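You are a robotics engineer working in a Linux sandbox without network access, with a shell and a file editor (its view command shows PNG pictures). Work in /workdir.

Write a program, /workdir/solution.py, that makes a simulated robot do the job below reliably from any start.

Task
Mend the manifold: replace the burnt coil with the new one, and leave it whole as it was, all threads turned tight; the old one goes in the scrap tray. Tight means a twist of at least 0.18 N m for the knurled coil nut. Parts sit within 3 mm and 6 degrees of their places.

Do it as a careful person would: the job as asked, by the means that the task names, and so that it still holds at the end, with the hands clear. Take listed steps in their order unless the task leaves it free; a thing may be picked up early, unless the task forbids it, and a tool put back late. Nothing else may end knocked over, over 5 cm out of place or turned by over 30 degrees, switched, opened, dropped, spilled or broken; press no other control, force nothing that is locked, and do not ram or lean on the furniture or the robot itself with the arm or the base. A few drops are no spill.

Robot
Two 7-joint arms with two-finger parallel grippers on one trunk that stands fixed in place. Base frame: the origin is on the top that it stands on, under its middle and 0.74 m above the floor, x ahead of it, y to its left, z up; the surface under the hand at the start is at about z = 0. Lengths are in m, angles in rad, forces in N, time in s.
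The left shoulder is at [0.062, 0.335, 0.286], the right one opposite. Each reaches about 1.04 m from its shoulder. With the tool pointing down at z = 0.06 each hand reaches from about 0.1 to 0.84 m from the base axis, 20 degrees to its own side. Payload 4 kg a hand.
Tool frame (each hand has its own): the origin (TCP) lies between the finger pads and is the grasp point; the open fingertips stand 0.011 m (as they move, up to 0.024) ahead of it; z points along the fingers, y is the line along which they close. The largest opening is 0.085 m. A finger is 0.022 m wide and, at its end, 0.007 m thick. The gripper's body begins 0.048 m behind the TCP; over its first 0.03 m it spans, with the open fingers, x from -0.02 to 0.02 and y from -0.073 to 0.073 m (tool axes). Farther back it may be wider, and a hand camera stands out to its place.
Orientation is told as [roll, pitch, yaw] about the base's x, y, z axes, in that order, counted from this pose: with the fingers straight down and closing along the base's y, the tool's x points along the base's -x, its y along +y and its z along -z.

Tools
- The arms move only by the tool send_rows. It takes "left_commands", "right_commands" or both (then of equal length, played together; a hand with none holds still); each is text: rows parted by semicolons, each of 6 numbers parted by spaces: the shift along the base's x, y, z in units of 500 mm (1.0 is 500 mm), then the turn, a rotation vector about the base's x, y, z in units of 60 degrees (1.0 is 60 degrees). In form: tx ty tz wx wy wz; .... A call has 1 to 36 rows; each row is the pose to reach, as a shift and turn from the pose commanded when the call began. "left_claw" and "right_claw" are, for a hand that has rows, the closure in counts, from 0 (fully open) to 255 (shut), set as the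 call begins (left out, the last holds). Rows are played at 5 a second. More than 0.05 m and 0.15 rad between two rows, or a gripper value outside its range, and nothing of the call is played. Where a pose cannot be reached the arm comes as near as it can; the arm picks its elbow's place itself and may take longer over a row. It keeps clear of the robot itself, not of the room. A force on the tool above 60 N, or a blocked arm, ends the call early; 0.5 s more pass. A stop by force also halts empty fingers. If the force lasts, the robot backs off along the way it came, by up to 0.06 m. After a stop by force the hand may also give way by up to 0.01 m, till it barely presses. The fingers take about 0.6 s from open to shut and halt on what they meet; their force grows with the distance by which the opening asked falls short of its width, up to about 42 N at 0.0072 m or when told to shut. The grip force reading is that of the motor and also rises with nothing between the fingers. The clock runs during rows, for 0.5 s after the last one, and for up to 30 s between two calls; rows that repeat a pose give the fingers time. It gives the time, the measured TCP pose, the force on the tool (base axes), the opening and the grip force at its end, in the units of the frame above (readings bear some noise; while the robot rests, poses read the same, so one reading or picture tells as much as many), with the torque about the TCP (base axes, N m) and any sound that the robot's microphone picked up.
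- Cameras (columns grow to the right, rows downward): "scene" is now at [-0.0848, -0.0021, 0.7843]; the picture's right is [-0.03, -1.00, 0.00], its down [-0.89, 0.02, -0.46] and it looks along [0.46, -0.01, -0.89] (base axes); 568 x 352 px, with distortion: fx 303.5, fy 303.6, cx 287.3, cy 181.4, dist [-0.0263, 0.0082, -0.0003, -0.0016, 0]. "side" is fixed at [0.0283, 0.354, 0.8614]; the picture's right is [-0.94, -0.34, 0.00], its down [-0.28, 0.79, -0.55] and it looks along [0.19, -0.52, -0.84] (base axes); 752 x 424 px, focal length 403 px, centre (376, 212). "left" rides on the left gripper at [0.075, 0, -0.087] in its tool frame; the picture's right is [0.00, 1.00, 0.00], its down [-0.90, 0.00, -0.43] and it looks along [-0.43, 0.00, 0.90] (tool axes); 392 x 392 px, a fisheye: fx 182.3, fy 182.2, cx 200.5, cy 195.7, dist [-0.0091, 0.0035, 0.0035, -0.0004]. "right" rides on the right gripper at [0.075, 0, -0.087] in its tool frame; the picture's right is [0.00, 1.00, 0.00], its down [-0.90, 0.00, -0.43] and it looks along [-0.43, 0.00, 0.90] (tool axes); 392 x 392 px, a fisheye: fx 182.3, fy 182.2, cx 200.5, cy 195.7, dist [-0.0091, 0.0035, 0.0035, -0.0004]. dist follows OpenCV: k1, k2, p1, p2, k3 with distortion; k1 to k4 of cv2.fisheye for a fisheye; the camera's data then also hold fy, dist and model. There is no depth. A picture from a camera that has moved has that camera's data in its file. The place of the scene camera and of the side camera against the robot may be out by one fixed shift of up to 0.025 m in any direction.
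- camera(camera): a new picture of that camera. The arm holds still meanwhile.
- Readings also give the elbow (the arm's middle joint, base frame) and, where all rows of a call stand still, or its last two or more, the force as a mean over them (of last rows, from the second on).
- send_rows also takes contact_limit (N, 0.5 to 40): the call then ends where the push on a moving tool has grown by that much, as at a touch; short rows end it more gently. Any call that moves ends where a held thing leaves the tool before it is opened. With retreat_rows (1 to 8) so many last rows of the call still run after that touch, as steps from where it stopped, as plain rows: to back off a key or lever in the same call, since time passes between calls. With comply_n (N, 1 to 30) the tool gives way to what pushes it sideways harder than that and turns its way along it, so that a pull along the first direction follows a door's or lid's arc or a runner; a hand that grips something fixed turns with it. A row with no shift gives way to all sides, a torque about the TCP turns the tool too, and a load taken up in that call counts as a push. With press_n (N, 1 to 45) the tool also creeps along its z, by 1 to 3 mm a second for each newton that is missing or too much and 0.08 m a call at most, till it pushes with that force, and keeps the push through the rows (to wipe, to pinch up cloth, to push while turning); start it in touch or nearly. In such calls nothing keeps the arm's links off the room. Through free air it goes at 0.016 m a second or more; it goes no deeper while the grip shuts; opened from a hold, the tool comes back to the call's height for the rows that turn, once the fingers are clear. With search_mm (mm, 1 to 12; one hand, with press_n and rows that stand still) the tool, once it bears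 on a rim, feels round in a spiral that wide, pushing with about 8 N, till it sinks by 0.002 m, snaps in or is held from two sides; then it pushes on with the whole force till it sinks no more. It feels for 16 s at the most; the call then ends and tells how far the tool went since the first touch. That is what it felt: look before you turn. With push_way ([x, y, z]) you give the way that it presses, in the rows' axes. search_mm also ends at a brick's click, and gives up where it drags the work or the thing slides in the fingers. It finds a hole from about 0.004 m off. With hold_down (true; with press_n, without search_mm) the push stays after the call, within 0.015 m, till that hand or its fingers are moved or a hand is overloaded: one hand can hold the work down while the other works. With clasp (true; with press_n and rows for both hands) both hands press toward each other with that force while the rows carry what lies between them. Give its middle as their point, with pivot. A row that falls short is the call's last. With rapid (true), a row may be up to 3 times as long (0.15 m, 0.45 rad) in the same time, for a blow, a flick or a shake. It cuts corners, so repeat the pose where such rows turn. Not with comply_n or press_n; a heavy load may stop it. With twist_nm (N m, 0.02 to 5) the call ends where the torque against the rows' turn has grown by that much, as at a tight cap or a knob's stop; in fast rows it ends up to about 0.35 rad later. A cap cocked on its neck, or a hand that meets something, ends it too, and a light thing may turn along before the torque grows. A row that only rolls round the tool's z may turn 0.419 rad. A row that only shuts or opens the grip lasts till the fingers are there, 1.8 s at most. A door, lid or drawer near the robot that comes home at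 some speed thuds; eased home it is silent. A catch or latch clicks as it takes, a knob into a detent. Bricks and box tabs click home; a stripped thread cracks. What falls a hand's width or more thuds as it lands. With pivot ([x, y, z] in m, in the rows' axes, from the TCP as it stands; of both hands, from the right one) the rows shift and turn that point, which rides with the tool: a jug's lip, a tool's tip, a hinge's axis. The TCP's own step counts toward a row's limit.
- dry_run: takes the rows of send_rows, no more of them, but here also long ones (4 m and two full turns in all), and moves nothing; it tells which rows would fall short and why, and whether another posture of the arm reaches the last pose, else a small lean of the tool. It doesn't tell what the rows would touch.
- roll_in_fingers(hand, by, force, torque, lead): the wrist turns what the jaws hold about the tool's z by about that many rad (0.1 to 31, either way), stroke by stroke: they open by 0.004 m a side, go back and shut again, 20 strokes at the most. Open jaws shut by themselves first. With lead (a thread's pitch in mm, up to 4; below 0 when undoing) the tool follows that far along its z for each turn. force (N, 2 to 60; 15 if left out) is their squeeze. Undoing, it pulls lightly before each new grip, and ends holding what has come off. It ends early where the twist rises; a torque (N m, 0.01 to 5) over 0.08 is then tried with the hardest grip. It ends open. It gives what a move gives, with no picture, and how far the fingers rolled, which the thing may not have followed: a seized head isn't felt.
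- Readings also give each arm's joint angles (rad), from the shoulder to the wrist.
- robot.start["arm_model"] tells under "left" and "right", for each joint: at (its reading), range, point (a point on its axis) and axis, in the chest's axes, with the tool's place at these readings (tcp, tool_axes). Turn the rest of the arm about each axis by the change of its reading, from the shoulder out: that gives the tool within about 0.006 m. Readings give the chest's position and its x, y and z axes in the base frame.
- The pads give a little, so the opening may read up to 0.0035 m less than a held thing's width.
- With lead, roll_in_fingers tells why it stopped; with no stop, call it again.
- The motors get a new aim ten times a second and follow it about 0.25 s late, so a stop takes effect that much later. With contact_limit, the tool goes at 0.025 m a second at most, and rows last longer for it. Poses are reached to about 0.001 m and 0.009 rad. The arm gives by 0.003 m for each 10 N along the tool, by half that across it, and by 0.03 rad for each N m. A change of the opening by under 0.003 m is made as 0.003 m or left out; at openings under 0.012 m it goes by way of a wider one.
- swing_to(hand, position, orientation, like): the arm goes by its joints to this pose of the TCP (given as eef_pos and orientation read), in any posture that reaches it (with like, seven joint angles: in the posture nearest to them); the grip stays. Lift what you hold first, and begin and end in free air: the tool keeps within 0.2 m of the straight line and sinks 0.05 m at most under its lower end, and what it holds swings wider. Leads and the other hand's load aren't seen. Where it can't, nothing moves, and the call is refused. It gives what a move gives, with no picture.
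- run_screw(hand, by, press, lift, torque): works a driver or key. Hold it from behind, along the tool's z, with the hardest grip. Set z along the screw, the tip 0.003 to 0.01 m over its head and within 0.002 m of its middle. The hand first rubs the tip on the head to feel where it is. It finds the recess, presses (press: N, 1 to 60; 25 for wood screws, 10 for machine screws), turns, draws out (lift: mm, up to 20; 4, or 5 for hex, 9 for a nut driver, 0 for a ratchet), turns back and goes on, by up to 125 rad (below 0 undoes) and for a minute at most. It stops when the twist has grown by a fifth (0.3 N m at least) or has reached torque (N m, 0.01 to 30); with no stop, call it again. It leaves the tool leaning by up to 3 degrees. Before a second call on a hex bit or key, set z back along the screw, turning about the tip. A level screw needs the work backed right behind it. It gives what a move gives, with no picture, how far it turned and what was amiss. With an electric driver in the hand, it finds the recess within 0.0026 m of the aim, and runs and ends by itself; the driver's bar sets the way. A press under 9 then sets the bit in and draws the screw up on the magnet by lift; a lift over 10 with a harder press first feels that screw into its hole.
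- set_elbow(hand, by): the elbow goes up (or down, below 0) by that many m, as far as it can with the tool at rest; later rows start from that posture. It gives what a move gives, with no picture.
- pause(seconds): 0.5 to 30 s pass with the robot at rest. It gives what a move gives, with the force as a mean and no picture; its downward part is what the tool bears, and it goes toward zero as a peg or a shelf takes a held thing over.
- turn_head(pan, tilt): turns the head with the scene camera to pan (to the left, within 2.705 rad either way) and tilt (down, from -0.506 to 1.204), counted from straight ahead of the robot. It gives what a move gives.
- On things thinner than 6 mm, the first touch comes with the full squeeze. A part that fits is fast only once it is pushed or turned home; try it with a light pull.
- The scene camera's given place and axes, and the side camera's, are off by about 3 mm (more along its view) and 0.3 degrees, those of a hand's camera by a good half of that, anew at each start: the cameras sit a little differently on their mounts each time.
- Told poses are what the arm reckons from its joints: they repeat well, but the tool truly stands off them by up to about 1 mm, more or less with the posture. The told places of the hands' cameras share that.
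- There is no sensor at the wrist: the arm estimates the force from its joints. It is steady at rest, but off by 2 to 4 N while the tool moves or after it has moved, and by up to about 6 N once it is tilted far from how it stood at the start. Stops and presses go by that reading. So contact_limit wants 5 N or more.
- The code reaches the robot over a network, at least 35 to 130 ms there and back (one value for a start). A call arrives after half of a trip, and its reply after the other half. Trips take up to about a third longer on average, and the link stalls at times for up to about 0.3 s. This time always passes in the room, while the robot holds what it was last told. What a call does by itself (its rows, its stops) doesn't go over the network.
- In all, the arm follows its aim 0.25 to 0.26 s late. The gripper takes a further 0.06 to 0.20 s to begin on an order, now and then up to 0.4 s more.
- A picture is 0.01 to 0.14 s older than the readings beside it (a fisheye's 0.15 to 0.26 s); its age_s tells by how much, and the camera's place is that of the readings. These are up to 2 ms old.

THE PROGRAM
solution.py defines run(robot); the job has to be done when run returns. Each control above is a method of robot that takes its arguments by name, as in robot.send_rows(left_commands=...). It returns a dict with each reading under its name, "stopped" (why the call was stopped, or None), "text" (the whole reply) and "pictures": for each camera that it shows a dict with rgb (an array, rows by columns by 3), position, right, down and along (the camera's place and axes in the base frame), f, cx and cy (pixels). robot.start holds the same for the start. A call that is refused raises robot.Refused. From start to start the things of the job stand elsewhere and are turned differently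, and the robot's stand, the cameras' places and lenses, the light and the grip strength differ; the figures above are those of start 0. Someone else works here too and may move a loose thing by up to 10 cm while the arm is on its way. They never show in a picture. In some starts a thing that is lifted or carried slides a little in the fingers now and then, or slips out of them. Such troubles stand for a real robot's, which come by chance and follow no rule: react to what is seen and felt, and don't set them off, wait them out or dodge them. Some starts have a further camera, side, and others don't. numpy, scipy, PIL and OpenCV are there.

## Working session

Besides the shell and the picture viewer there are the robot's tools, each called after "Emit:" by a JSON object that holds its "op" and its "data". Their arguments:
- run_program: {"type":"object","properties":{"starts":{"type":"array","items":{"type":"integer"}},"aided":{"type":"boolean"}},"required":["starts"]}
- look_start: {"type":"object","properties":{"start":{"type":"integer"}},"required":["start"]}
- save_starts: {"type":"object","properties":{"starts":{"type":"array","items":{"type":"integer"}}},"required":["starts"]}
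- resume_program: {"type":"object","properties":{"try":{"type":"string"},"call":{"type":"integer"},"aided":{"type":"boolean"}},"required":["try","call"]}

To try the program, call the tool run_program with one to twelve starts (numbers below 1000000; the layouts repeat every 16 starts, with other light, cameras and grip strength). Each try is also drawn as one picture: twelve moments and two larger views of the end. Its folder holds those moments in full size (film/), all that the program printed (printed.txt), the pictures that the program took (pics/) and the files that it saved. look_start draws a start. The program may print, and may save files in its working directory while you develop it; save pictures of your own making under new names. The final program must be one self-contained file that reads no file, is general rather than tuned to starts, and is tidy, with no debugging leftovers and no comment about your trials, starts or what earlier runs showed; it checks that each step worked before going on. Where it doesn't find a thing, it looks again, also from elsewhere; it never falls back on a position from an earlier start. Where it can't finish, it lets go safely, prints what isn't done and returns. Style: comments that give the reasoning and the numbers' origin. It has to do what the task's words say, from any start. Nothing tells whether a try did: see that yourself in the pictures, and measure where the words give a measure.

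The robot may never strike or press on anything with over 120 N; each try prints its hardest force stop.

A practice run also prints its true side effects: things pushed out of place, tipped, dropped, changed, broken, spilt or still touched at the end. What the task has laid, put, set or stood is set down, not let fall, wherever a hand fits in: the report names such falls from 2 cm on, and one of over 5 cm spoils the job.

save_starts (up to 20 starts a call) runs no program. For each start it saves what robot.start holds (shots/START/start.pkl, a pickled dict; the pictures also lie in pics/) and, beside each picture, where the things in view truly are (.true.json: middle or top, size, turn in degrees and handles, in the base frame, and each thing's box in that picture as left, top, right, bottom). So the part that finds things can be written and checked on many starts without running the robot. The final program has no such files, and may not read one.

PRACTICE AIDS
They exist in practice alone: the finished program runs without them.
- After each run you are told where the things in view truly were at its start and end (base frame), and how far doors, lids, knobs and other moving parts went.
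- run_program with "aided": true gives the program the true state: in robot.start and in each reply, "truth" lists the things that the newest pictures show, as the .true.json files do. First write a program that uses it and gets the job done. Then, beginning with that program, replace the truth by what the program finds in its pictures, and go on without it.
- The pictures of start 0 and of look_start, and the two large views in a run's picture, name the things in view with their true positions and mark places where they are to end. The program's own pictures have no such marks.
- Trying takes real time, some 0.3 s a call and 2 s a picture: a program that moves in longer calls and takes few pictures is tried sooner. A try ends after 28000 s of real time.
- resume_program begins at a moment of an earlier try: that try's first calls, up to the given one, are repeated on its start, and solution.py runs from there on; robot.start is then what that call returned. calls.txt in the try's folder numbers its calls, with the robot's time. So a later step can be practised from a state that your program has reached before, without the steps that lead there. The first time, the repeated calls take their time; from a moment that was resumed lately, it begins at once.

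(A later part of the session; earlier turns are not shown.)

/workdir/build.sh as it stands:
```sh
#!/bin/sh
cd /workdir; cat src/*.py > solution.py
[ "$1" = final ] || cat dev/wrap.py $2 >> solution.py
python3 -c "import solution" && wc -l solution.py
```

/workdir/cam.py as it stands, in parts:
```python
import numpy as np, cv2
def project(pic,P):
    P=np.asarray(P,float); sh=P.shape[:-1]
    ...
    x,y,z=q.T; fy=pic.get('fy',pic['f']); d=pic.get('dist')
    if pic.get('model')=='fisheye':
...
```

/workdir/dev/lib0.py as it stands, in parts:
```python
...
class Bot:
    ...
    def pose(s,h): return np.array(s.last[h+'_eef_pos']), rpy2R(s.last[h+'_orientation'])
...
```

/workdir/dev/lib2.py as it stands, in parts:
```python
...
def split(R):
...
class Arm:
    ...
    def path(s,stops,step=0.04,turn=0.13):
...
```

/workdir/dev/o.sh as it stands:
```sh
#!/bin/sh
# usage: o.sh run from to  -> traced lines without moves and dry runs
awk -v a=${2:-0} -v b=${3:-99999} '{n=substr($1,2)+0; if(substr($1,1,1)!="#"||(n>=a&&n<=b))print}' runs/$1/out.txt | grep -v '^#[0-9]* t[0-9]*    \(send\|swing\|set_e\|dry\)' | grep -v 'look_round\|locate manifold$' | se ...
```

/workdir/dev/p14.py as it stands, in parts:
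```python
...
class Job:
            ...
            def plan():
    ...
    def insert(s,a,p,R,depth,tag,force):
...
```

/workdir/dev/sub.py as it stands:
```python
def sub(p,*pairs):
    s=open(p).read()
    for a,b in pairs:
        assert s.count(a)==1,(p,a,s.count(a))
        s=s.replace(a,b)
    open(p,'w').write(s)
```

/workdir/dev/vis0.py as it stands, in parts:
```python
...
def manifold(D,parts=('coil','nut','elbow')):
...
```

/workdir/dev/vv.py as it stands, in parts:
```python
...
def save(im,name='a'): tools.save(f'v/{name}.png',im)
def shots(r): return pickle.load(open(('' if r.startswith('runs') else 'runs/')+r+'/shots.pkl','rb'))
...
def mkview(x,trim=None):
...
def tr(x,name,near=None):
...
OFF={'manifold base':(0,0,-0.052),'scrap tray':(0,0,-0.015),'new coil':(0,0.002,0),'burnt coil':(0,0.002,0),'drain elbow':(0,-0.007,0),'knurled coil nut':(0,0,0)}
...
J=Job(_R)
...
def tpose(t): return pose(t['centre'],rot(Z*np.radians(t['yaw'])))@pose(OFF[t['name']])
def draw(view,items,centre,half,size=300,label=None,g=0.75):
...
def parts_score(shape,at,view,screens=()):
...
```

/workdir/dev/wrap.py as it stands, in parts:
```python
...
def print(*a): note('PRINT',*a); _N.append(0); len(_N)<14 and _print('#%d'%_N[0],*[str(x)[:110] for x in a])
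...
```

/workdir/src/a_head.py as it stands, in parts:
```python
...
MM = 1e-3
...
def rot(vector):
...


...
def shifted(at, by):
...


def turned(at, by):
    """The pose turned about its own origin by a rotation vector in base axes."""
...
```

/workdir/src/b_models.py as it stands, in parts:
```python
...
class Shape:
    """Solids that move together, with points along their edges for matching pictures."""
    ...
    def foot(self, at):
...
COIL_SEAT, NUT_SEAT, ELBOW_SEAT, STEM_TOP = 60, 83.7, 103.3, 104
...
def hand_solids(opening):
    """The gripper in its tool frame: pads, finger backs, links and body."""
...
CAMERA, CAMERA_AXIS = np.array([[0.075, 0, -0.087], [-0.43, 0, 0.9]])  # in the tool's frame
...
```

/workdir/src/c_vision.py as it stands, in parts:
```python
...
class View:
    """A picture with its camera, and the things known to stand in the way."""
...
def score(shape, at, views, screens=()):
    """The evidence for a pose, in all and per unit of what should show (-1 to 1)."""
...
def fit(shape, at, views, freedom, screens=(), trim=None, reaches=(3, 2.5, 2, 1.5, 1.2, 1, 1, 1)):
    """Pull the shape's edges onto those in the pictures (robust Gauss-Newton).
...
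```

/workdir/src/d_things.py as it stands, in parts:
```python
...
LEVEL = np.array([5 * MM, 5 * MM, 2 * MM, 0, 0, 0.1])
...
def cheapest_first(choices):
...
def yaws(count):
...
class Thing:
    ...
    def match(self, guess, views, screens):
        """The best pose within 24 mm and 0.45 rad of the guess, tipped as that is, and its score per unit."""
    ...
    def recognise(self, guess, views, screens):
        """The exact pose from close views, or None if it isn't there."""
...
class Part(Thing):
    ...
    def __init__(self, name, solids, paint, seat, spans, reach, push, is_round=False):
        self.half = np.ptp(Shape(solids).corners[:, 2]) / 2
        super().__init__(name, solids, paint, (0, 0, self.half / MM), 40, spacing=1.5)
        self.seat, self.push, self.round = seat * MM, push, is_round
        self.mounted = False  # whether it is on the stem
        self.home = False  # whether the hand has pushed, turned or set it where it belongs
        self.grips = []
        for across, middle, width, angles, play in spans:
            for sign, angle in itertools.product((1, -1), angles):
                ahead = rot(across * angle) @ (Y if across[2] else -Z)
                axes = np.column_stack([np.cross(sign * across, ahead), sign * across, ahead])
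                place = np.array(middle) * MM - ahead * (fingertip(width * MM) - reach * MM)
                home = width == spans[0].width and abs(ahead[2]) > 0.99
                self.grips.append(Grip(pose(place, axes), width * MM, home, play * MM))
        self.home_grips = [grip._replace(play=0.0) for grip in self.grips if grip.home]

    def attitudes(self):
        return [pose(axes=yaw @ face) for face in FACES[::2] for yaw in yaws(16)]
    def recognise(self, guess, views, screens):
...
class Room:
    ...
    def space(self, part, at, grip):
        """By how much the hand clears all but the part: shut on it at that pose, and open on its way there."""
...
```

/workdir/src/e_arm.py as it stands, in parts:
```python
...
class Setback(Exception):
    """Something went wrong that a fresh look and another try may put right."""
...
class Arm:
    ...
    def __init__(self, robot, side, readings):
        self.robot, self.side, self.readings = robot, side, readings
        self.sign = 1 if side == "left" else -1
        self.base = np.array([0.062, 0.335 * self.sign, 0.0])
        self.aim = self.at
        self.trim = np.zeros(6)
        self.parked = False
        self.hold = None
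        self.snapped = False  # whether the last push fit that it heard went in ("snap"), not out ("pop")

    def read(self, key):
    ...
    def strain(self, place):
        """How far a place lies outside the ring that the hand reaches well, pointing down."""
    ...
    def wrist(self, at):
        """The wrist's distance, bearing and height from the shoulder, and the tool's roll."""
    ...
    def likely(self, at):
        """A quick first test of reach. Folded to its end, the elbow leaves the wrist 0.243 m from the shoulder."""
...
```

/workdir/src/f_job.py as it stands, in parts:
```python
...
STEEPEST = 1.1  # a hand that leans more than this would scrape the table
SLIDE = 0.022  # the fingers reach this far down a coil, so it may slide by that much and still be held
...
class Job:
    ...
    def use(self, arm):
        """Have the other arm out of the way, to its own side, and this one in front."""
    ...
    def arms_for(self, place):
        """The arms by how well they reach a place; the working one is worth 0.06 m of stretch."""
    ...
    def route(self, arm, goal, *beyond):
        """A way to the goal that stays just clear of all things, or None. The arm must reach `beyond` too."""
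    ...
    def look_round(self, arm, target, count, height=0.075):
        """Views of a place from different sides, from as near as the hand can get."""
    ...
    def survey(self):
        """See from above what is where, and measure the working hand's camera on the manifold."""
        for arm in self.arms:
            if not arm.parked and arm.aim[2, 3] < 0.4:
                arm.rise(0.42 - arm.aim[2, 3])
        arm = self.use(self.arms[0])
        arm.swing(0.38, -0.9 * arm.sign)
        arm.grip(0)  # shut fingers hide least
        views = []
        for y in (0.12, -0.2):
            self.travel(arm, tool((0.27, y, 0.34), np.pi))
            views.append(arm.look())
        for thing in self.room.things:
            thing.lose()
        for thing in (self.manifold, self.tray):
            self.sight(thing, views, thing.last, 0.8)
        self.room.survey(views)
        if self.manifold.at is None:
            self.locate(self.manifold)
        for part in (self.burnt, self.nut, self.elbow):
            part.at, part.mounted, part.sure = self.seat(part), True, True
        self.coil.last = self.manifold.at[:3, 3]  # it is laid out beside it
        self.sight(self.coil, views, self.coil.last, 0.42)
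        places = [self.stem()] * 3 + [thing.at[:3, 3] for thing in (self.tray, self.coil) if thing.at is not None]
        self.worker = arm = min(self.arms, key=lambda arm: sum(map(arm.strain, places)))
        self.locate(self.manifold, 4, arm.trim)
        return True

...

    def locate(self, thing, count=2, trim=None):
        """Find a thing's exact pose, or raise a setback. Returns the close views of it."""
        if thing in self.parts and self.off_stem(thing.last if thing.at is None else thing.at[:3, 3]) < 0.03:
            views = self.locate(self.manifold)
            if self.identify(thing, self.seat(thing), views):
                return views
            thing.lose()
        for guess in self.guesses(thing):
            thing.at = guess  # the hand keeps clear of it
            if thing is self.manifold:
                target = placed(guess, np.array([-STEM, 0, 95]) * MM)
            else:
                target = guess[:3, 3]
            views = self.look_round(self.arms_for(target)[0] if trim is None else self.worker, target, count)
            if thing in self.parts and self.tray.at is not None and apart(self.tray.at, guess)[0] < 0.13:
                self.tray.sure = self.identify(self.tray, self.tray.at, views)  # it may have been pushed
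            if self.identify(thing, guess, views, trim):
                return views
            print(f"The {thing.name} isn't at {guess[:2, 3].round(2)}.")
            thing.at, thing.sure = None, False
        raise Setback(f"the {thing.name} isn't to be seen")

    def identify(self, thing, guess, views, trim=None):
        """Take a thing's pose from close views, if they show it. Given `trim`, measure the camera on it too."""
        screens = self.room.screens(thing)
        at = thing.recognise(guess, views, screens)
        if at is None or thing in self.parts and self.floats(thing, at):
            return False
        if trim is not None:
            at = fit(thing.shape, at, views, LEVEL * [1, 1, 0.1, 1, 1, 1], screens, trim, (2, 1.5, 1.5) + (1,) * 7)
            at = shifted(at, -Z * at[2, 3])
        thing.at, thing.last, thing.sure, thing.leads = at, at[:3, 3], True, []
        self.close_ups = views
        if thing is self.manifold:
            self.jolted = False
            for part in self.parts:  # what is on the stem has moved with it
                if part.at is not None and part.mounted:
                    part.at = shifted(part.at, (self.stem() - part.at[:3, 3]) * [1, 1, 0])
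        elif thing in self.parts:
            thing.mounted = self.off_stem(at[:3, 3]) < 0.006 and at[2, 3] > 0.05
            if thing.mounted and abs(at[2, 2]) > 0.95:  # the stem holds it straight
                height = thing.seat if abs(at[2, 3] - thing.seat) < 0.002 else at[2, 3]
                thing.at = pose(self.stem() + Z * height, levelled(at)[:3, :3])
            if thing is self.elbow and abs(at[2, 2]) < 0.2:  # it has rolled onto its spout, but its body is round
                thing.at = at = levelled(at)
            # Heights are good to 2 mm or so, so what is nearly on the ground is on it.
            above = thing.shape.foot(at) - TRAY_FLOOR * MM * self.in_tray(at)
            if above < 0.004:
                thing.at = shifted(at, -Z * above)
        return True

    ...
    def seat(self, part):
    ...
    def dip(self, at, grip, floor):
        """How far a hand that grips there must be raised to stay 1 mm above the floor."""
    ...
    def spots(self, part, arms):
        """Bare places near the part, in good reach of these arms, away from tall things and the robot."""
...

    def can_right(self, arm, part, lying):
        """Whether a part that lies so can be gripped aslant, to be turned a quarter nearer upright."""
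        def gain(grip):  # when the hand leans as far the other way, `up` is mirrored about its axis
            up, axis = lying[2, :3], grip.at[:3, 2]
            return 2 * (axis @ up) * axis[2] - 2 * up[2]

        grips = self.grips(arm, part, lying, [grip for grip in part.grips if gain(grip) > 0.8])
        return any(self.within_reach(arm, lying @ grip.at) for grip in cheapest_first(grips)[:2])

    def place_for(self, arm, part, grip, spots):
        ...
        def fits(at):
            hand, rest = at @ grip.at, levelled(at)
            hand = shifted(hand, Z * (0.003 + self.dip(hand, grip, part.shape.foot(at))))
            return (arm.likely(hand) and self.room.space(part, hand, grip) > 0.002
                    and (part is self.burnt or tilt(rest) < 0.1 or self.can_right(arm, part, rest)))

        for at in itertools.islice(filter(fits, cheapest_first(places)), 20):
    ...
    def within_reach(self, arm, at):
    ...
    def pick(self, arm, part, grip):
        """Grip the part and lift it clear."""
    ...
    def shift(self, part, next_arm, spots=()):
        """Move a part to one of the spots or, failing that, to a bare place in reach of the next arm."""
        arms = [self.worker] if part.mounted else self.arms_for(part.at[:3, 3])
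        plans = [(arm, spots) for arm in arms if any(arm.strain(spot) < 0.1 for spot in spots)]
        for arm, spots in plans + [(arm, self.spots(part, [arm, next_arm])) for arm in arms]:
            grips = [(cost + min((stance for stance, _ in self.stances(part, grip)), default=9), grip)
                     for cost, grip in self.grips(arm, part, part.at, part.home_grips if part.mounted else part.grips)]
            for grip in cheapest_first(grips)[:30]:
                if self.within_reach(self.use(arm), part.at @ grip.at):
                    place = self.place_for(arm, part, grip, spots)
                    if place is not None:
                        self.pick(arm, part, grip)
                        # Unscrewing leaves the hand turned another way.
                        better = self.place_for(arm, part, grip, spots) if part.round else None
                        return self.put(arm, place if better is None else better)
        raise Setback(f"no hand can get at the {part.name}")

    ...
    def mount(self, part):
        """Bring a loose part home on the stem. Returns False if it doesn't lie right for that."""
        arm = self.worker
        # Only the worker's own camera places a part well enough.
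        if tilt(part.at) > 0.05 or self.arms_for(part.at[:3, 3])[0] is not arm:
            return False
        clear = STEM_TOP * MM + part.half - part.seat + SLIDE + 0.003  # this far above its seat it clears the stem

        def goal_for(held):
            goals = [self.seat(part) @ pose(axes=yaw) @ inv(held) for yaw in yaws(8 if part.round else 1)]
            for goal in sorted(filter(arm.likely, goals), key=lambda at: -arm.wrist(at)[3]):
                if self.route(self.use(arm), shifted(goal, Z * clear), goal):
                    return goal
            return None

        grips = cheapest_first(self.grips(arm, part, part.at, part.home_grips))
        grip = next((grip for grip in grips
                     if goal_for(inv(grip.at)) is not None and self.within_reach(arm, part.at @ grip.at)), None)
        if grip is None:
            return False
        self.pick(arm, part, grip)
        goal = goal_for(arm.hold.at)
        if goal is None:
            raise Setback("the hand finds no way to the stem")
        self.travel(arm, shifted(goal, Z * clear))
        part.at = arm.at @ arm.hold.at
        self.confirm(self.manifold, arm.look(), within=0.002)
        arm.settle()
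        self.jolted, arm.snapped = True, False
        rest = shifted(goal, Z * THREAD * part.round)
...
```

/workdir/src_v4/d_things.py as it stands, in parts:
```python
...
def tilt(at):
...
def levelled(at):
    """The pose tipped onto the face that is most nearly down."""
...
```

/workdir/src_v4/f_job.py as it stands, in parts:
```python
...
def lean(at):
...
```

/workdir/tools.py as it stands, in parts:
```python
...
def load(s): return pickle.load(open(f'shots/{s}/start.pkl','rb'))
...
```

View /workdir/runs/032_start208/film.png

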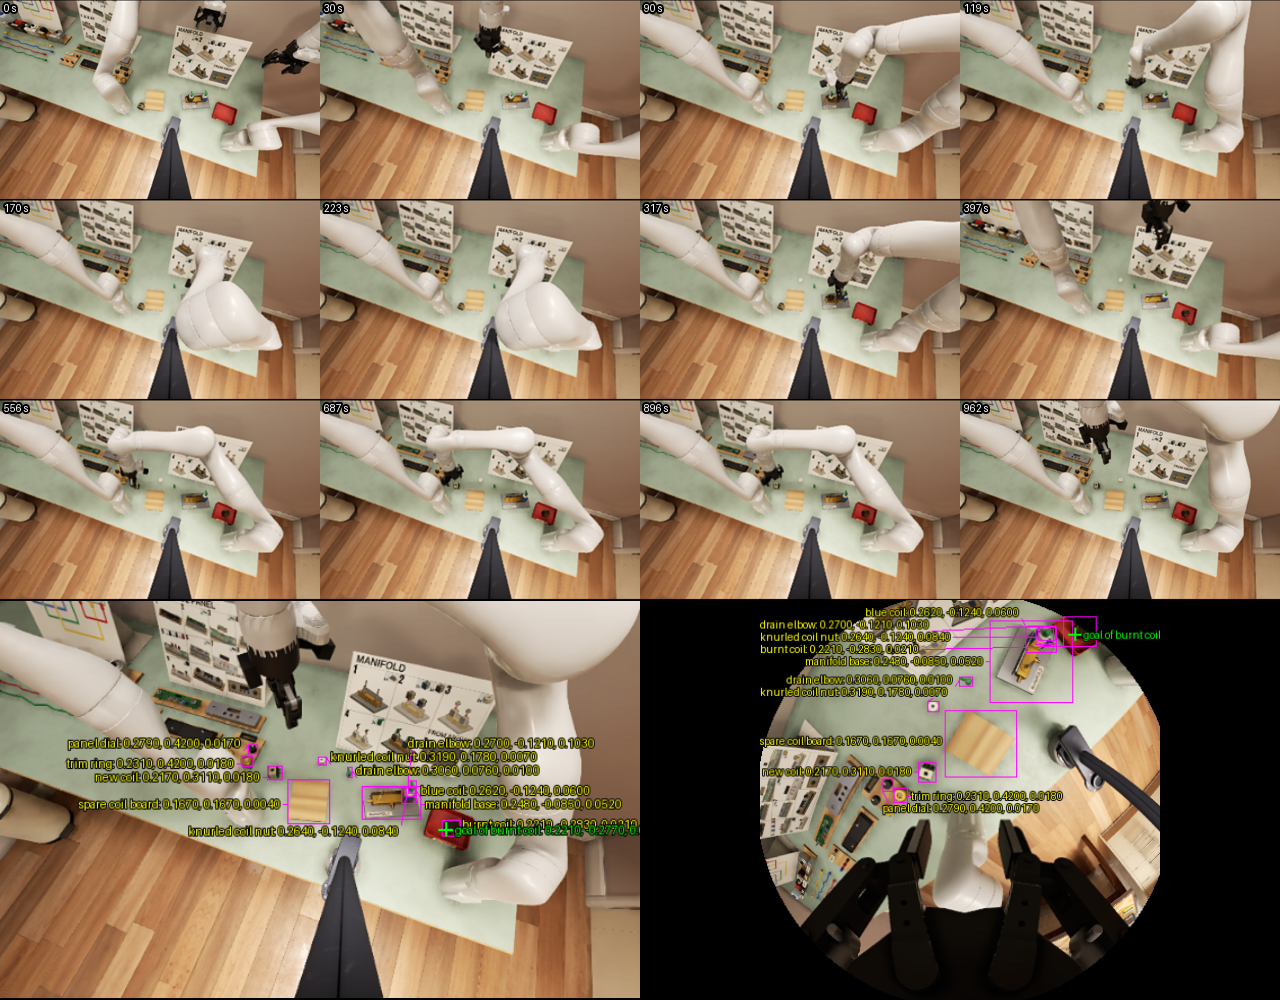

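```bash
cd /workdir; ls runs/032_start208 dev | tr '\n' ' '; cat runs/032_start208/printed.txt | head -30; grep -v dry_run runs/032_start208/calls.txt | wc -l; grep -v dry_run runs/032_start208/calls.txt | tail -5 | cut -c1-200; ls runs/032_start208/pics | wc -l
```

```text
dev: drop.py drop2.py elb.py events.py f.sh fit3.py fit4.py fit5.py fitman.py fitman2.py genlay.py inhand.pkl lay.py lib0.py lib1.py lib2.py m.sh man.pkl man3.pkl mkset.py mkset3.py o.sh p1.py p10.py p11.py p12.py p13.py p14.py p15.py p16.py p2.py p3.py p4.py p5.py p6.py p7.py p8.py p9.py paints.pkl paints.py probe.py set2.pkl set3.pkl sub.py surveys.pkl t1.py t10.py t11.py t2.py t3.py t4.py t5.py t6.py t7.py t8.py t9.py t_cal.py t_free.py t_glob.py t_log.py t_part.py t_room.py t_six.py tones.pkl trims.pkl trims0.00001.pkl trims10.pkl unused.py v1.py v2.py v3.py v4.py v5.py v6.py v7.py v8.py v9.py vis0.py vv.py wrap.py  runs/032_start208: calls.txt film film.png pics printed.txt solution.py Not done: fitting the new coil; fitting and tightening the nut; fitting the elbow; tightening the other nut; seeing that the burnt coil is still in the tray
395
1574 952.4 s send_rows
1575 956.4 s send_rows
1576 958.1 s send_rows
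1578 959.6 s send_rows
1580 962.2 s send_rows
130
```

```bash
cd /workdir; ./build.sh dev; cat runs/032_start201/printed.txt | head -3
```

```text
1663 solution.py
The burnt coil isn't at [ 0.11 -0.58].
The burnt coil isn't at [0.22 0.06].
The burnt coil isn't at [0.23 0.22].
```

Emit:
{"op": "run_program", "data": {"starts": [208,201], "aided": true}}

```text
start 208: the program ran to its end; ended at 939 s after 1582 calls; force stops 0; side effects: none; picture: runs/033_start208/film.png
truly, at the start (base frame, m): manifold base middle [0.248, -0.085, 0.052], turned -67.0 degrees; new coil middle [0.092, 0.227, 0.022], turned 87.0 degrees; blue coil middle [0.262, -0.124, 0.06], turned -67.0 degrees; knurled coil nut middle [0.232, -0.046, 0.084], turned -67.0 degrees; drain elbow middle [0.238, -0.043, 0.103], turned -67.0 degrees; knurled coil nut middle [0.264, -0.124, 0.084], turned -67.0 degrees; drain elbow middle [0.27, -0.121, 0.103], turned -67.0 degrees; burnt coil middle [0.23, -0.047, 0.06], turned -67.0 degrees; scrap top [0.221, -0.277, 0.004], turned -95.0 degrees; manifold leaflet middle [0.493, -0.056, 0.133], turned -88.0 degrees; scrap tray middle [0.221, -0.277, 0.015], turned -95.0 degrees
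truly, at the end (base frame, m): manifold base middle [0.248, -0.085, 0.052], turned -67.0 degrees; new coil middle [0.217, 0.316, 0.018], turned 23.0 degrees; blue coil middle [0.262, -0.124, 0.06], turned -67.0 degrees; knurled coil nut middle [0.32, 0.177, 0.007], turned -139.0 degrees; drain elbow middle [0.305, 0.075, 0.01], turned -67.0 degrees; knurled coil nut middle [0.264, -0.124, 0.084], turned -67.0 degrees; drain elbow middle [0.27, -0.121, 0.103], turned -67.0 degrees; burnt coil middle [0.22, -0.281, 0.021], turned 154.0 degrees; scrap top [0.221, -0.277, 0.004], turned -95.0 degrees; spare coil board middle [0.167, 0.167, 0.004], turned -76.0 degrees; trim ring middle [0.231, 0.42, 0.018], turned -90.0 degrees; panel dial middle [0.279, 0.42, 0.017], turned -90.0 degrees
#396 Not done: fitting the new coil; fitting and tightening the nut; fitting the elbow; tightening the other nut; s

start 201: the program ran to its end; ended at 901 s after 519 calls; force stops 0; side effects: none; picture: runs/033_start201/film.png
truly, at the start (base frame, m): manifold base middle [0.218, -0.352, 0.052], turned -80.0 degrees; new coil middle [0.064, -0.239, 0.022], turned 106.0 degrees; blue coil middle [0.224, -0.394, 0.06], turned -80.0 degrees; knurled coil nut middle [0.211, -0.311, 0.084], turned -80.0 degrees; drain elbow middle [0.218, -0.31, 0.103], turned -80.0 degrees; knurled coil nut middle [0.226, -0.394, 0.084], turned -80.0 degrees; drain elbow middle [0.233, -0.392, 0.103], turned -80.0 degrees; burnt coil middle [0.209, -0.311, 0.06], turned -80.0 degrees; scrap top [0.097, -0.565, 0.004], turned -125.0 degrees; manifold leaflet middle [0.443, -0.481, 0.133], turned -92.0 degrees; display bezel middle [0.269, 0.105, 0.013], turned -90.0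 degrees; fascia middle [0.341, 0.2, 0.02], turned -90.0 degrees; panel dial middle [0.229, 0.07, 0.017], turned -90.0 degrees; scrap tray middle [0.097, -0.565, 0.015], turned -125.0 degrees; panel dial middle [0.229, 0.14, 0.017], turned -90.0 degrees; control panel leaflet middle [0.515, 0.32, 0.133], turned -90.0 degrees
truly, at the end (base frame, m): manifold base middle [0.218, -0.352, 0.052], turned -80.0 degrees; new coil middle [0.209, -0.312, 0.06], turned -80.0 degrees; blue coil middle [0.224, -0.394, 0.06], turned -80.0 degrees; knurled coil nut middle [0.211, -0.311, 0.083], turned -131.0 degrees; drain elbow middle [0.218, -0.31, 0.103], turned -79.0 degrees; knurled coil nut middle [0.226, -0.394, 0.083], turned -102.0 degrees; drain elbow middle [0.233, -0.392, 0.103], turned -80.0 degrees; burnt coil middle [0.107, -0.575, 0.022], turned -80.0 degrees; scrap top [0.097, -0.565, 0.004], turned -125.0 degrees; scrap tray middle [0.097, -0.565, 0.015], turned -125.0 degrees
#312 The nut is home after 6.2 turns and bears 0.21, then 0.27 N m.
#366 The other nut bears 0.48 N m.
#375 The manifold is mended.
```

```bash
cd /workdir; sh dev/o.sh 033_start208 100 230 190 | head -50; grep -n "PRINT" runs/033_start201/out.txt | head -5
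```

```text
#104 t284 recognise -> scrap tray shots<14 <[ 221.4 -277.1 0. ] yaw -94.6> s 7631 0.60 ERR [ 0.4 -0.1 0. ] true yaw -95 tilt 0 cpu 0.4
#104 t284 locate burnt coil
#114 t314 recognise -> manifold shots<16 <[248.4 -83.6 0. ] yaw -67.4> s 3883 0.59 ERR [ 0.4 1.4 -0. ] true yaw -67 tilt 0 cpu 0.6
#114 t314 recognise -> burnt coil shots<16 <[232.1 -44.5 59.8] yaw -67.8> s 552 0.46 ERR [ 0.3 1.8 -0.2] true yaw -67 tilt 0 cpu 0.4
#114 t314 shift burnt coil left [9]
#114 t314 pick right burnt coil grip<[-0. 0. 18.9] yaw 90.0 tilt 180.0>33+16
#118 t322 confirm burnt coil [-2.1 -0.5 -1.3] s 316 0.45
#121 t330 put right <[160. 38. 17.5] yaw -67.8>
#126 t340 locate burnt coil
#133 t350 recognise -> burnt coil shots<19 <[159.4 38.4 19.3] yaw -67.1> s 902 0.51 ERR [-0.4 1.6 1.3] true yaw -68 tilt 0 cpu 0.4
#133 t350 shift burnt coil left [9]
#133 t350 pick right burnt coil grip<[ 4.7 -2. 17.7] yaw 180.0 tilt 165.0>38+16
#137 t356 confirm burnt coil [ 0.7 -0. 0.3] s 413 0.48
#140 t362 put right <[ 221.4 -277.1 26.4] yaw -67.1 tilt 64.2>
#143 t368 confirm scrap tray [-0.9 1.6 0.6] s 3467 0.51
#147 t377 locate burnt coil
#156 t404 recognise -> scrap tray shots<23 <[ 221.5 -277.5 0. ] yaw -94.9> s 5557 0.60 ERR [ 0.5 -0.5 0. ] true yaw -95 tilt 0 cpu 0.5
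#156 t404 recognise -> burnt coil shots<23 <[ 222.3 -280.8 20.2] yaw 28.8 tilt 90.0> s 904 0.56 ERR [ 0.5 -0.6 -0.8] true yaw 154 tilt 90 cpu 0.4
#166 t434 recognise -> manifold shots<25 <[248.5 -83.6 0. ] yaw -67.4> s 4394 0.59 ERR [ 0.5 1.4 -0. ] true yaw -67 tilt 0 cpu 0.7
#166 t434 locate new coil
#172 t448 recognise -> new coil shots<27 <[ 90.6 229.3 23.5] yaw 87.0 tilt 16.6> s 1315 0.64 ERR [0.6 2.2 1.5] true yaw 87 tilt 18 cpu 14.1
#172 t448 mount new coil
#172 t448 shift new coil right
#172 t448 pick right new coil grip<[-13. -2. 13.] yaw 0.0 tilt 135.0>38+16
#176 t470 confirm new coil [-0.5 -0. 1.8] s 644 0.70
#179 t476 put right <[216. 318. 17.5] yaw 52.6>
#184 t489 locate new coil
#191 t503 recognise -> new coil shots<30 <[216. 317.4 19.4] yaw 52.8> s 1164 0.59 ERR [0.6 1.2 1.4] true yaw 53 tilt 0 cpu 0.4
#191 t503 mount new coil
#191 t503 shift new coil right
#191 t503 pick right new coil grip<[-0. -0. 18.9] yaw -90.0 tilt 180.0>33+16
#195 t515 confirm new coil [-1.1 0.6 -0.4] s 603 0.63
#199 t521 put right <[216. 318. 17.5] yaw 22.6>
#204 t531 locate new coil
#211 t541 recognise -> new coil shots<33 <[217.2 317.7 19.8] yaw 22.9> s 1187 0.66 ERR [-0. 0.8 1.8] true yaw 23 tilt 0 cpu 0.5
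#211 t541 mount new coil
#211 t541 shift new coil right
#211 t541 pick right new coil grip<[ 0. 0. 18.9] yaw -90.0 tilt 180.0>33+16
#215 t556 confirm new coil [-0.1 0.5 1.1] s 690 0.70
#218 t562 put right <[216. 318. 17.5] yaw 22.6>
#223 t572 locate new coil
#230 t582 recognise -> new coil shots<36 <[216.4 318.7 19.9] yaw 22.9> s 1189 0.65 ERR [0.1 0.8 1.9] true yaw 23 tilt 0 cpu 0.5
#230 t582 mount new coil
#230 t582 shift new coil right
#230 t582 pick right new coil grip<[ 0. 0. 18.9] yaw -90.0 tilt 180.0>33+16
368:#312 t767 PRINT The nut is home after 6.2 turns and bears 0.21, then 0.27 N m.
423:#366 t871 PRINT The other nut bears 0.48 N m.
433:#375 t901 PRINT The manifold is mended.
```

```bash
cd /workdir; cat dev/vv.py | head -40; ls runs/032_start201/pics | head -70 | tr '\n' ' '; python3 - <<'EOF'
import json,glob
for f in sorted(glob.glob('/workdir/runs/032_start201/pics/*.json'))[18:34]:
    d=json.load(open(f)); print(f.split('/')[-1],[round(x,3) for x in d['position']], list(d.keys()) if '020' in f else '')
EOF
```

```text
import sys,pickle,glob,time,os
sys.path.insert(0,'/workdir')
for f in sorted(glob.glob('/workdir/'+os.environ.get('SRC','src')+'/*.py')): exec(compile(open(f).read(),f,'exec'))
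from cam import crop,gam
import tools
from tools import grid
def save(im,name='a'): tools.save(f'v/{name}.png',im)
def shots(r): return pickle.load(open(('' if r.startswith('runs') else 'runs/')+r+'/shots.pkl','rb'))
def log(r): return pickle.load(open(('' if r.startswith('runs') else 'runs/')+r+'/log.pkl','rb'))
def toolpose(x):
    h=x['cam']; r=x['read']; return pose(r[h+'_eef_pos'],Rotation.from_euler('xyz',r[h+'_orientation']).as_matrix()@TOOL_DOWN)
def mkview(x,trim=None):
    if trim is None: trim=x.get('trim',np.zeros(6))
    sc=[(Shape(hand_solids(x['read'][x['cam']+'_grip_width']),0.05),toolpose(x))] if x['cam'] in('left','right') else []
    return View(x['pic'],sc,trim)
def tr(x,name,near=None):
    c=[t for t in x['truth'] if t['name']==name]
    if near is not None: c.sort(key=lambda t:norm(np.array(t['centre'])-near))
    return c[0] if c else None
OFF={'manifold base':(0,0,-0.052),'scrap tray':(0,0,-0.015),'new coil':(0,0.002,0),'burnt coil':(0,0.002,0),'drain elbow':(0,-0.007,0),'knurled coil nut':(0,0,0)}
class _R:
    start={f'{h}_{k}':[0,0,0] for h in('left','right') for k in('eef_pos','orientation')}
J=Job(_R)
TH={'manifold base':J.manifold,'scrap tray':J.tray,'new coil':J.coil,'burnt coil':J.burnt,'drain elbow':J.elbow,'knurled coil nut':J.nut}
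SH={k:v.shape for k,v in TH.items()}; BY={v.name:v for v in TH.values()}
def tpose(t): return pose(t['centre'],rot(Z*np.radians(t['yaw'])))@pose(OFF[t['name']])
def draw(view,items,centre,half,size=300,label=None,g=0.75):
    a=centre-view.eye; dist=norm(a); a=a/dist; r=np.cross(view.axes[:,1],a); r/=norm(r); d=np.cross(a,r)
    gg=np.linspace(-half,half,size); W=centre+gg[None,:,None]*r+gg[:,None,None]*d; uv=view.project(W).astype(np.float32)
    im=gam(cv2.remap(view.picture['rgb'],uv[...,0],uv[...,1],cv2.INTER_CUBIC),g).copy()
    for k,(sh,at) in enumerate(items):
        q=view.edges(sh,at)[0]-view.eye; s=dist/(q@a)
        for u in (np.c_[q@r*s,q@d*s]/half+1)/2*(size-1): cv2.circle(im,(int(round(u[0])),int(round(u[1]))),1 if size>300 else 0,[(255,0,255),(0,255,255),(255,255,0)][k%3],-1)
    if label: cv2.putText(im,label,(2,12),0,0.4,(255,255,255),2); cv2.putText(im,label,(2,12),0,0.4,(0,0,0),1)
    return im
def parts_score(shape,at,view,screens=()):
    px,layers,w=view.marks(shape,at,screens); u,v=np.rint(px).astype(int).T; e=view.evidence[v,u,layers]; out={}
    m=layers<SLOTS; out['edge']=(round(float(w[m].sum())),round(float(w[m]@e[m]/max(w[m].sum(),1e-9)),2))
    for k,p in enumerate(PAINTS):
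        m=layers==SLOTS+k
000_left.json 000_left.png 000_right.json 000_right.png 000_scene.json 000_scene.png 000_side.json 000_side.png 014_left.json 014_left.png 018_left.json 018_left.png 024_left.json 024_left.png 029_left.json 029_left.png 035_left.json 035_left.png 040_left.json 040_left.png 046_left.json 046_left.png 052_left.json 052_left.png 061_left.json 061_left.png 080_left.json 080_left.png 085_left.json 085_left.png 092_left.json 092_left.png 172_right.json 172_right.png 176_right.json 176_right.png 186_left.json 186_left.png 191_left.json 191_left.png 198_left.json 198_left.png 214_left.json 214_left.png 219_left.json 219_left.png 231_right.json 231_right.png 238_right.json 238_right.png 249_right.json 249_right.png 253_right.json 253_right.png 262_left.json 262_left.png 267_left.json 267_left.png 271_left.json 271_left.png 275_left.json 275_left.png 280_left.json 280_left.png 284_left.json 284_left.png 288_left.json 288_left.png 293_left.json 293_left.png 186_left.json [0.21, -0.385, 0.257] 
191_left.json [0.275, -0.273, 0.257] 
198_left.json [0.284, -0.297, 0.211] 
214_left.json [0.414, -0.146, 0.179] 
219_left.json [0.302, -0.211, 0.18] 
231_right.json [0.415, -0.133, 0.169] 
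238_right.json [0.186, -0.562, 0.173] 
249_right.json [0.188, -0.625, 0.184] 
253_right.json [0.048, -0.613, 0.184] 
262_left.json [0.377, -0.211, 0.327] 
267_left.json [0.274, -0.134, 0.326] 
271_left.json [0.158, 0.025, 0.177] 
275_left.json [0.3, 0.012, 0.176] 
280_left.json [0.244, 0.079, 0.198] 
284_left.json [0.179, 0.242, 0.242] 
288_left.json [0.182, 0.138, 0.178] 
```

```bash
cd /workdir; cat > dev/t12.py <<'EOF'
exec(open('dev/vv.py').read())
import json
from PIL import Image
def load(p):
    d=json.load(open(p+'.json')); d={k:(np.array(v) if isinstance(v,list) else v) for k,v in d.items()}; d['rgb']=np.array(Image.open(p+'.png').convert('RGB')); 
    axes=np.column_stack([d[k] for k in('right','down','along')]); R=axes@np.array([[0,1,0],[-.9,0,-.43],[-.43,0,.9]]); R=Rotation.from_matrix(R).as_matrix()
    at=pose(d['position']-R@CAMERA,R)
    return View(d,[(Shape(hand_solids(0.085),0.05),at)])
if __name__=='__main__':
    V=[load('runs/032_start201/pics/%d_right'%k) for k in (249,253)]
    tray=pose((0.097,-0.565,0),rot(Z*np.radians(-125))); tray=J.tray.recognise(tray,V,[]); print(tray[:3,3])
    t=pose((0.111,-0.575,0.022),rot(Z*np.radians(-80)))@pose(OFF['burnt coil']); sc=[(J.tray.shape,tray)]
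    J.burnt.sure=True
    at,sh=J.burnt.match(t,V,sc); print(at[:3,3],sh,[parts_score(J.burnt.shape,at,v,sc) for v in V])
    r=J.burnt.recognise(t,V,sc); print(r, r is not None and score(J.burnt.shape,r,V,sc))
    save(np.vstack([np.hstack([v.picture['rgb'] for v in V]),np.hstack([draw(v,[(J.burnt.shape,at)],t[:3,3],0.05,392) for v in V])]))
EOF
python3 dev/t12.py
```

```text
[ 0.09864152 -0.56400298  0.        ]
[ 0.11115131 -0.57720772  0.02152583] 0.2821046109172642 [{'edge': (476, 0.55), 'black': (17, 0.09, [-2.7, 0.19, 0.17]), 'burnt': (387, 0.23, [-1.02, 0.46, -0.02]), 'pin': (4, 0.37, [0.05, 0.31, 0.02])}, {'edge': (563, -0.05), 'black': (20, -0.03, [-1.75, 0.39, -0.23]), 'burnt': (377, 0.53, [-1.36, 0.49, -0.19]), 'pin': (8, -0.15, [-0.8, 1.13, -0.02])}]
None False
```

View /workdir/v/a.png

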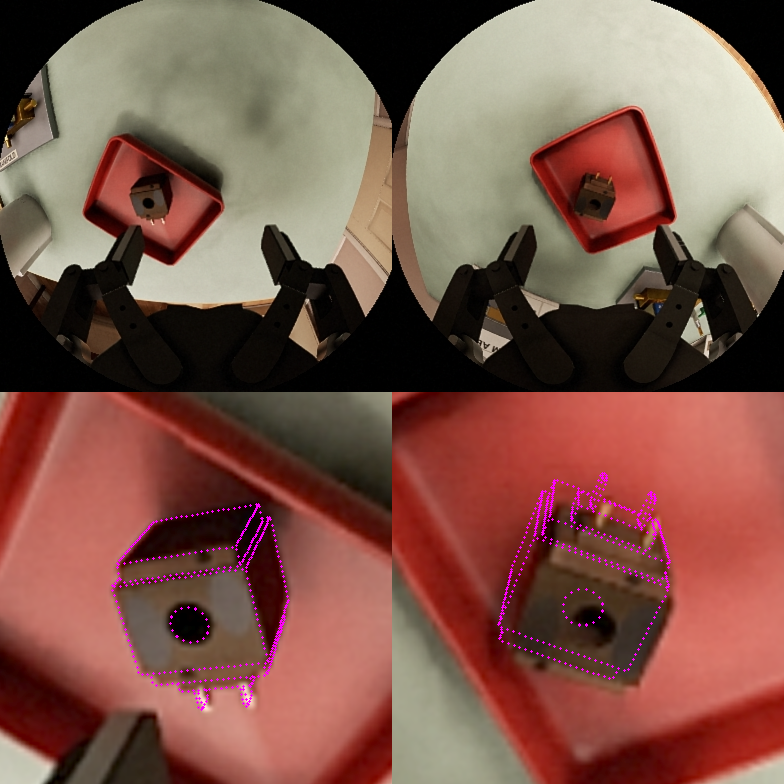

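```bash
cd /workdir; cp -r src src_v5; cat > /tmp/e1.py <<'EOF'
import sys; sys.path.insert(0,'dev')
from sub import sub
sub('src/e_arm.py',
('        self.trim = np.zeros(6)\n','        self.trim = np.zeros(6)  # how its camera sits on the mount, once that is `measured`\n        self.measured = False\n'))
sub('src/d_things.py',
('''        self.home_grips = [grip._replace(play=0.0) for grip in self.grips if grip.home]
''','''        self.home_grips = [grip._replace(play=0.0) for grip in self.grips if grip.home]
        self.fitting_grips = self.home_grips  # less those that the arm turns out not to bring to the stem
'''))
sub('src/f_job.py',
('''        """See from above what is where, and measure the working hand's camera on the manifold."""''','''        """See from above what is where, and choose the arm that is to work at the manifold."""'''),
('''        self.worker = arm = min(self.arms, key=lambda arm: sum(map(arm.strain, places)))
        self.locate(self.manifold, 4, arm.trim)
''','''        self.worker = min(self.arms, key=lambda arm: sum(map(arm.strain, places)))
        self.locate(self.manifold, self.worker)
'''),
('''    def locate(self, thing, count=2, trim=None):
        """Find a thing's exact pose, or raise a setback. Returns the close views of it."""
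''','''    def locate(self, thing, with_arm=None):
        """Find a thing's exact pose, or raise a setback. Returns the close views of it.

        A camera's first close look is at the manifold or the tray, from four sides, to measure its mounting.
        """
'''),
('''            views = self.look_round(self.arms_for(target)[0] if trim is None else self.worker, target, count)
''','''            arm = with_arm or self.arms_for(target)[0]
            if not arm.measured and thing in self.parts:
                large = [other for other in (self.tray, self.manifold) if other.at is not None]
                self.locate(min(large, key=lambda other: arm.strain(other.at[:3, 3]), default=self.manifold), arm)
            views = self.look_round(arm, target, 2 if arm.measured else 4)
            trim = arm.trim.copy()
            if not arm.measured:
                screens = self.room.screens(thing)
                guess = fit(thing.shape, thing.match(guess, views, screens)[0], views, LEVEL * [1, 1, 0.1, 1, 1, 1],
                            screens, trim, reaches=(4, 3, 3, 2, 2, 1.5, 1.5) + (1,) * 6)
'''),
('''            if self.identify(thing, guess, views, trim):
                return views
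''','''            if self.identify(thing, guess, views):
                arm.trim, arm.measured = trim, True
                self.jolted |= thing is self.manifold and arm is not self.worker  # the arms differ by a mm or two
                return views
'''),
('''    def identify(self, thing, guess, views, trim=None):
        """Take a thing's pose from close views, if they show it. Given `trim`, measure the camera on it too."""
        screens = self.room.screens(thing)
        at = thing.recognise(guess, views, screens)
''','''    def identify(self, thing, guess, views):
        """Take a thing's pose from close views, if they show it."""
        at = thing.recognise(guess, views, self.room.screens(thing))
'''),
('''        if trim is not None:
            at = fit(thing.shape, at, views, LEVEL * [1, 1, 0.1, 1, 1, 1], screens, trim, (2, 1.5, 1.5) + (1,) * 7)
            at = shifted(at, -Z * at[2, 3])
''',''),
('''    def can_right(self, arm, part, lying):
        """Whether a part that lies so can be gripped aslant, to be turned a quarter nearer upright."""
''','''    def leads_on(self, arm, part, lying):
        """Whether a part left lying so allows its next grip: for the stem, or to turn it a quarter nearer upright."""
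'''),
('''        grips = self.grips(arm, part, lying, [grip for grip in part.grips if gain(grip) > 0.8])
        return any(self.within_reach(arm, lying @ grip.at) for grip in cheapest_first(grips)[:2])
''','''        upright = tilt(lying) < 0.1
        if part is self.burnt or upright and arm is not self.worker:
            return True
        grips = part.fitting_grips if upright else [grip for grip in part.grips if gain(grip) > 0.8]
        grips = cheapest_first(self.grips(arm, part, lying, grips))
        return any(self.within_reach(arm, lying @ grip.at) for grip in grips[:2])
'''),
('''            hand, rest = at @ grip.at, levelled(at)
            hand = shifted(hand, Z * (0.003 + self.dip(hand, grip, part.shape.foot(at))))
            return (arm.likely(hand) and self.room.space(part, hand, grip) > 0.002
                    and (part is self.burnt or tilt(rest) < 0.1 or self.can_right(arm, part, rest)))
''','''            hand = shifted(at @ grip.at, Z * (0.003 + self.dip(at @ grip.at, grip, part.shape.foot(at))))
            return (arm.likely(hand) and self.room.space(part, hand, grip) > 0.002
                    and self.leads_on(arm, part, levelled(at)))
'''),
('''        plans = [(arm, spots) for arm in arms if any(arm.strain(spot) < 0.1 for spot in spots)]
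''','''        plans = [(arm, spots) for arm in arms if any(arm.strain(spot) < 0.1 for spot in spots)]
        plans.sort(key=lambda plan: plan[0].strain(part.at[:3, 3]) + plan[0].strain(spots[0]) - 0.06 * (plan[0] is self.worker))
'''),
)
s=open('src/f_job.py').read()
a=s.index("        arm = self.worker\n        # Only the worker's own"); b=s.index("        if grip is None:\n            return False\n        self.pick(arm, part, grip)")
s=s[:a]+'''        arm = self.worker
        if self.arms_for(part.at[:3, 3])[0] is not arm:  # only its own camera places a part well enough
            return False
        clear = STEM_TOP * MM + part.half - part.seat + SLIDE + 0.003  # this far above its seat it clears the stem

        def goal_for(held):
            goals = [self.seat(part) @ pose(axes=yaw) @ inv(held) for yaw in yaws(8 if part.round else 1)]
            for goal in sorted(filter(arm.likely, goals), key=lambda at: -arm.wrist(at)[3]):
                if lean(goal) < STEEPEST and self.route(self.use(arm), shifted(goal, Z * clear), goal):
                    return goal
            return None

        if not part.round:
            part.fitting_grips = [grip for grip in part.home_grips if goal_for(inv(grip.at)) is not None]
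            if not part.fitting_grips:
                part.fitting_grips = part.home_grips
                raise Setback("the hand finds no way to the stem")
        grips = cheapest_first(self.grips(arm, part, part.at, part.fitting_grips)) if tilt(part.at) < 0.05 else []
        grip = next((grip for grip in grips if self.within_reach(self.use(arm), part.at @ grip.at)), None)
'''+s[b:]
open('src/f_job.py','w').write(s)
EOF
python3 /tmp/e1.py; cat > dev/t13.py <<'EOF'
exec(open('dev/vv.py').read())
rng=np.random.default_rng(0)
for r in sys.argv[1:]:
    S=shots(r); V=S[2:6]; t0=S[7]['trim']; T=tr(V[0],'manifold base'); 
    for mag in (0,3,4.5,6):
        d=rng.normal(size=3)*[1,1,.5]; d=d/norm(d)*mag*MM
        views=[]
        for x in V:
            x=dict(x); p=dict(x['pic']); ax=np.column_stack([p[k] for k in('right','down','along')]); p['position']=p['position']+ax@(t0[:3]+d); x['pic']=p; views.append(mkview(x,np.zeros(6)))
        g=turned(shifted(tpose(T),rng.normal(size=3)*[.004,.004,0]),Z*0.05); m=J.manifold
        at,sh=m.match(g,views,[]); trim=np.zeros(6)
        at=fit(m.shape,at,views,LEVEL*[1,1,.1,1,1,1],[],trim,reaches=(4,3,3,2,2,1.5,1.5)+(1,)*6)
        at2=m.recognise(at,views,[])
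        print(r,mag,'share %.2f -> %.2f'%(sh,score(m.shape,at2,views)[1]),'trim err',((trim[:3]+d)*1e3).round(1),'pos',((at2-tpose(T))[:3,3]*1e3).round(1),'refit',((at2-at)[:2,3]*1e3).round(2))
EOF
python3 dev/t13.py 033_start201 033_start208 027_start35 027_start44
```

```text
033_start201 0 share 0.58 -> 0.59 trim err [-0.1 -0.1  0.2] pos [ 0.2 -0.7 -0. ] refit [-0.01 -0.01]
033_start201 3 share 0.51 -> 0.58 trim err [ 0.1  0.9 -1.7] pos [ 0.2 -0.7 -0. ] refit [-0.01 -0.01]
033_start201 4.5 share 0.40 -> 0.58 trim err [-0.4  0.3 -0.9] pos [ 0.2 -0.7 -0. ] refit [-0.05  0.01]
033_start201 6 share 0.38 -> 0.51 trim err [-0.1  2.2 -0.5] pos [ 0.3  0.2 -0. ] refit [-0.95  0.92]
033_start208 0 share 0.48 -> 0.49 trim err [ 0.   0.3 -0.4] pos [0.5 1.2 0. ] refit [ 0.   -0.01]
033_start208 3 share 0.38 -> 0.49 trim err [-0.2 -0.2  0.6] pos [0.5 1.3 0. ] refit [-0.  0.]
033_start208 4.5 share 0.34 -> 0.48 trim err [-0.3 -0.7  1.6] pos [0.5 1.3 0. ] refit [-0. -0.]
033_start208 6 share 0.24 -> 0.42 trim err [ 3.2  1.8 -2.2] pos [1.6 1.6 0. ] refit [-0.18  0.06]
027_start35 0 share 0.53 -> 0.53 trim err [0.  0.  0.7] pos [ 1.2 -1.4  0. ] refit [-0. -0.]
027_start35 3 share 0.38 -> 0.53 trim err [-0.2  0.2  0.6] pos [ 1.3 -1.4  0. ] refit [-0. -0.]
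027_start35 4.5 share 0.39 -> 0.42 trim err [-0.1 -2.2  5.1] pos [ 1.3 -1.4  0. ] refit [-0.  0.]
027_start35 6 share 0.32 -> 0.49 trim err [ 2.4  3.2 -1. ] pos [ 1.5 -1.1  0. ] refit [-0.54  0.14]
027_start44 0 share 0.56 -> 0.56 trim err [-0.   0.5 -0.7] pos [ 1.  -1.3 -0. ] refit [-0.   -0.01]
027_start44 3 share 0.46 -> 0.49 trim err [ 0.   2.6 -4.8] pos [ 1.  -1.3 -0. ] refit [ 0.   -0.03]
027_start44 4.5 share 0.38 -> 0.50 trim err [-0.3  2.2 -4.2] pos [ 1.  -1.3 -0. ] refit [ 0.   -0.02]
027_start44 6 share 0.37 -> 0.54 trim err [-0.   1.5 -2.3] pos [ 1.  -1.3 -0. ] refit [-0.01  0.02]
```

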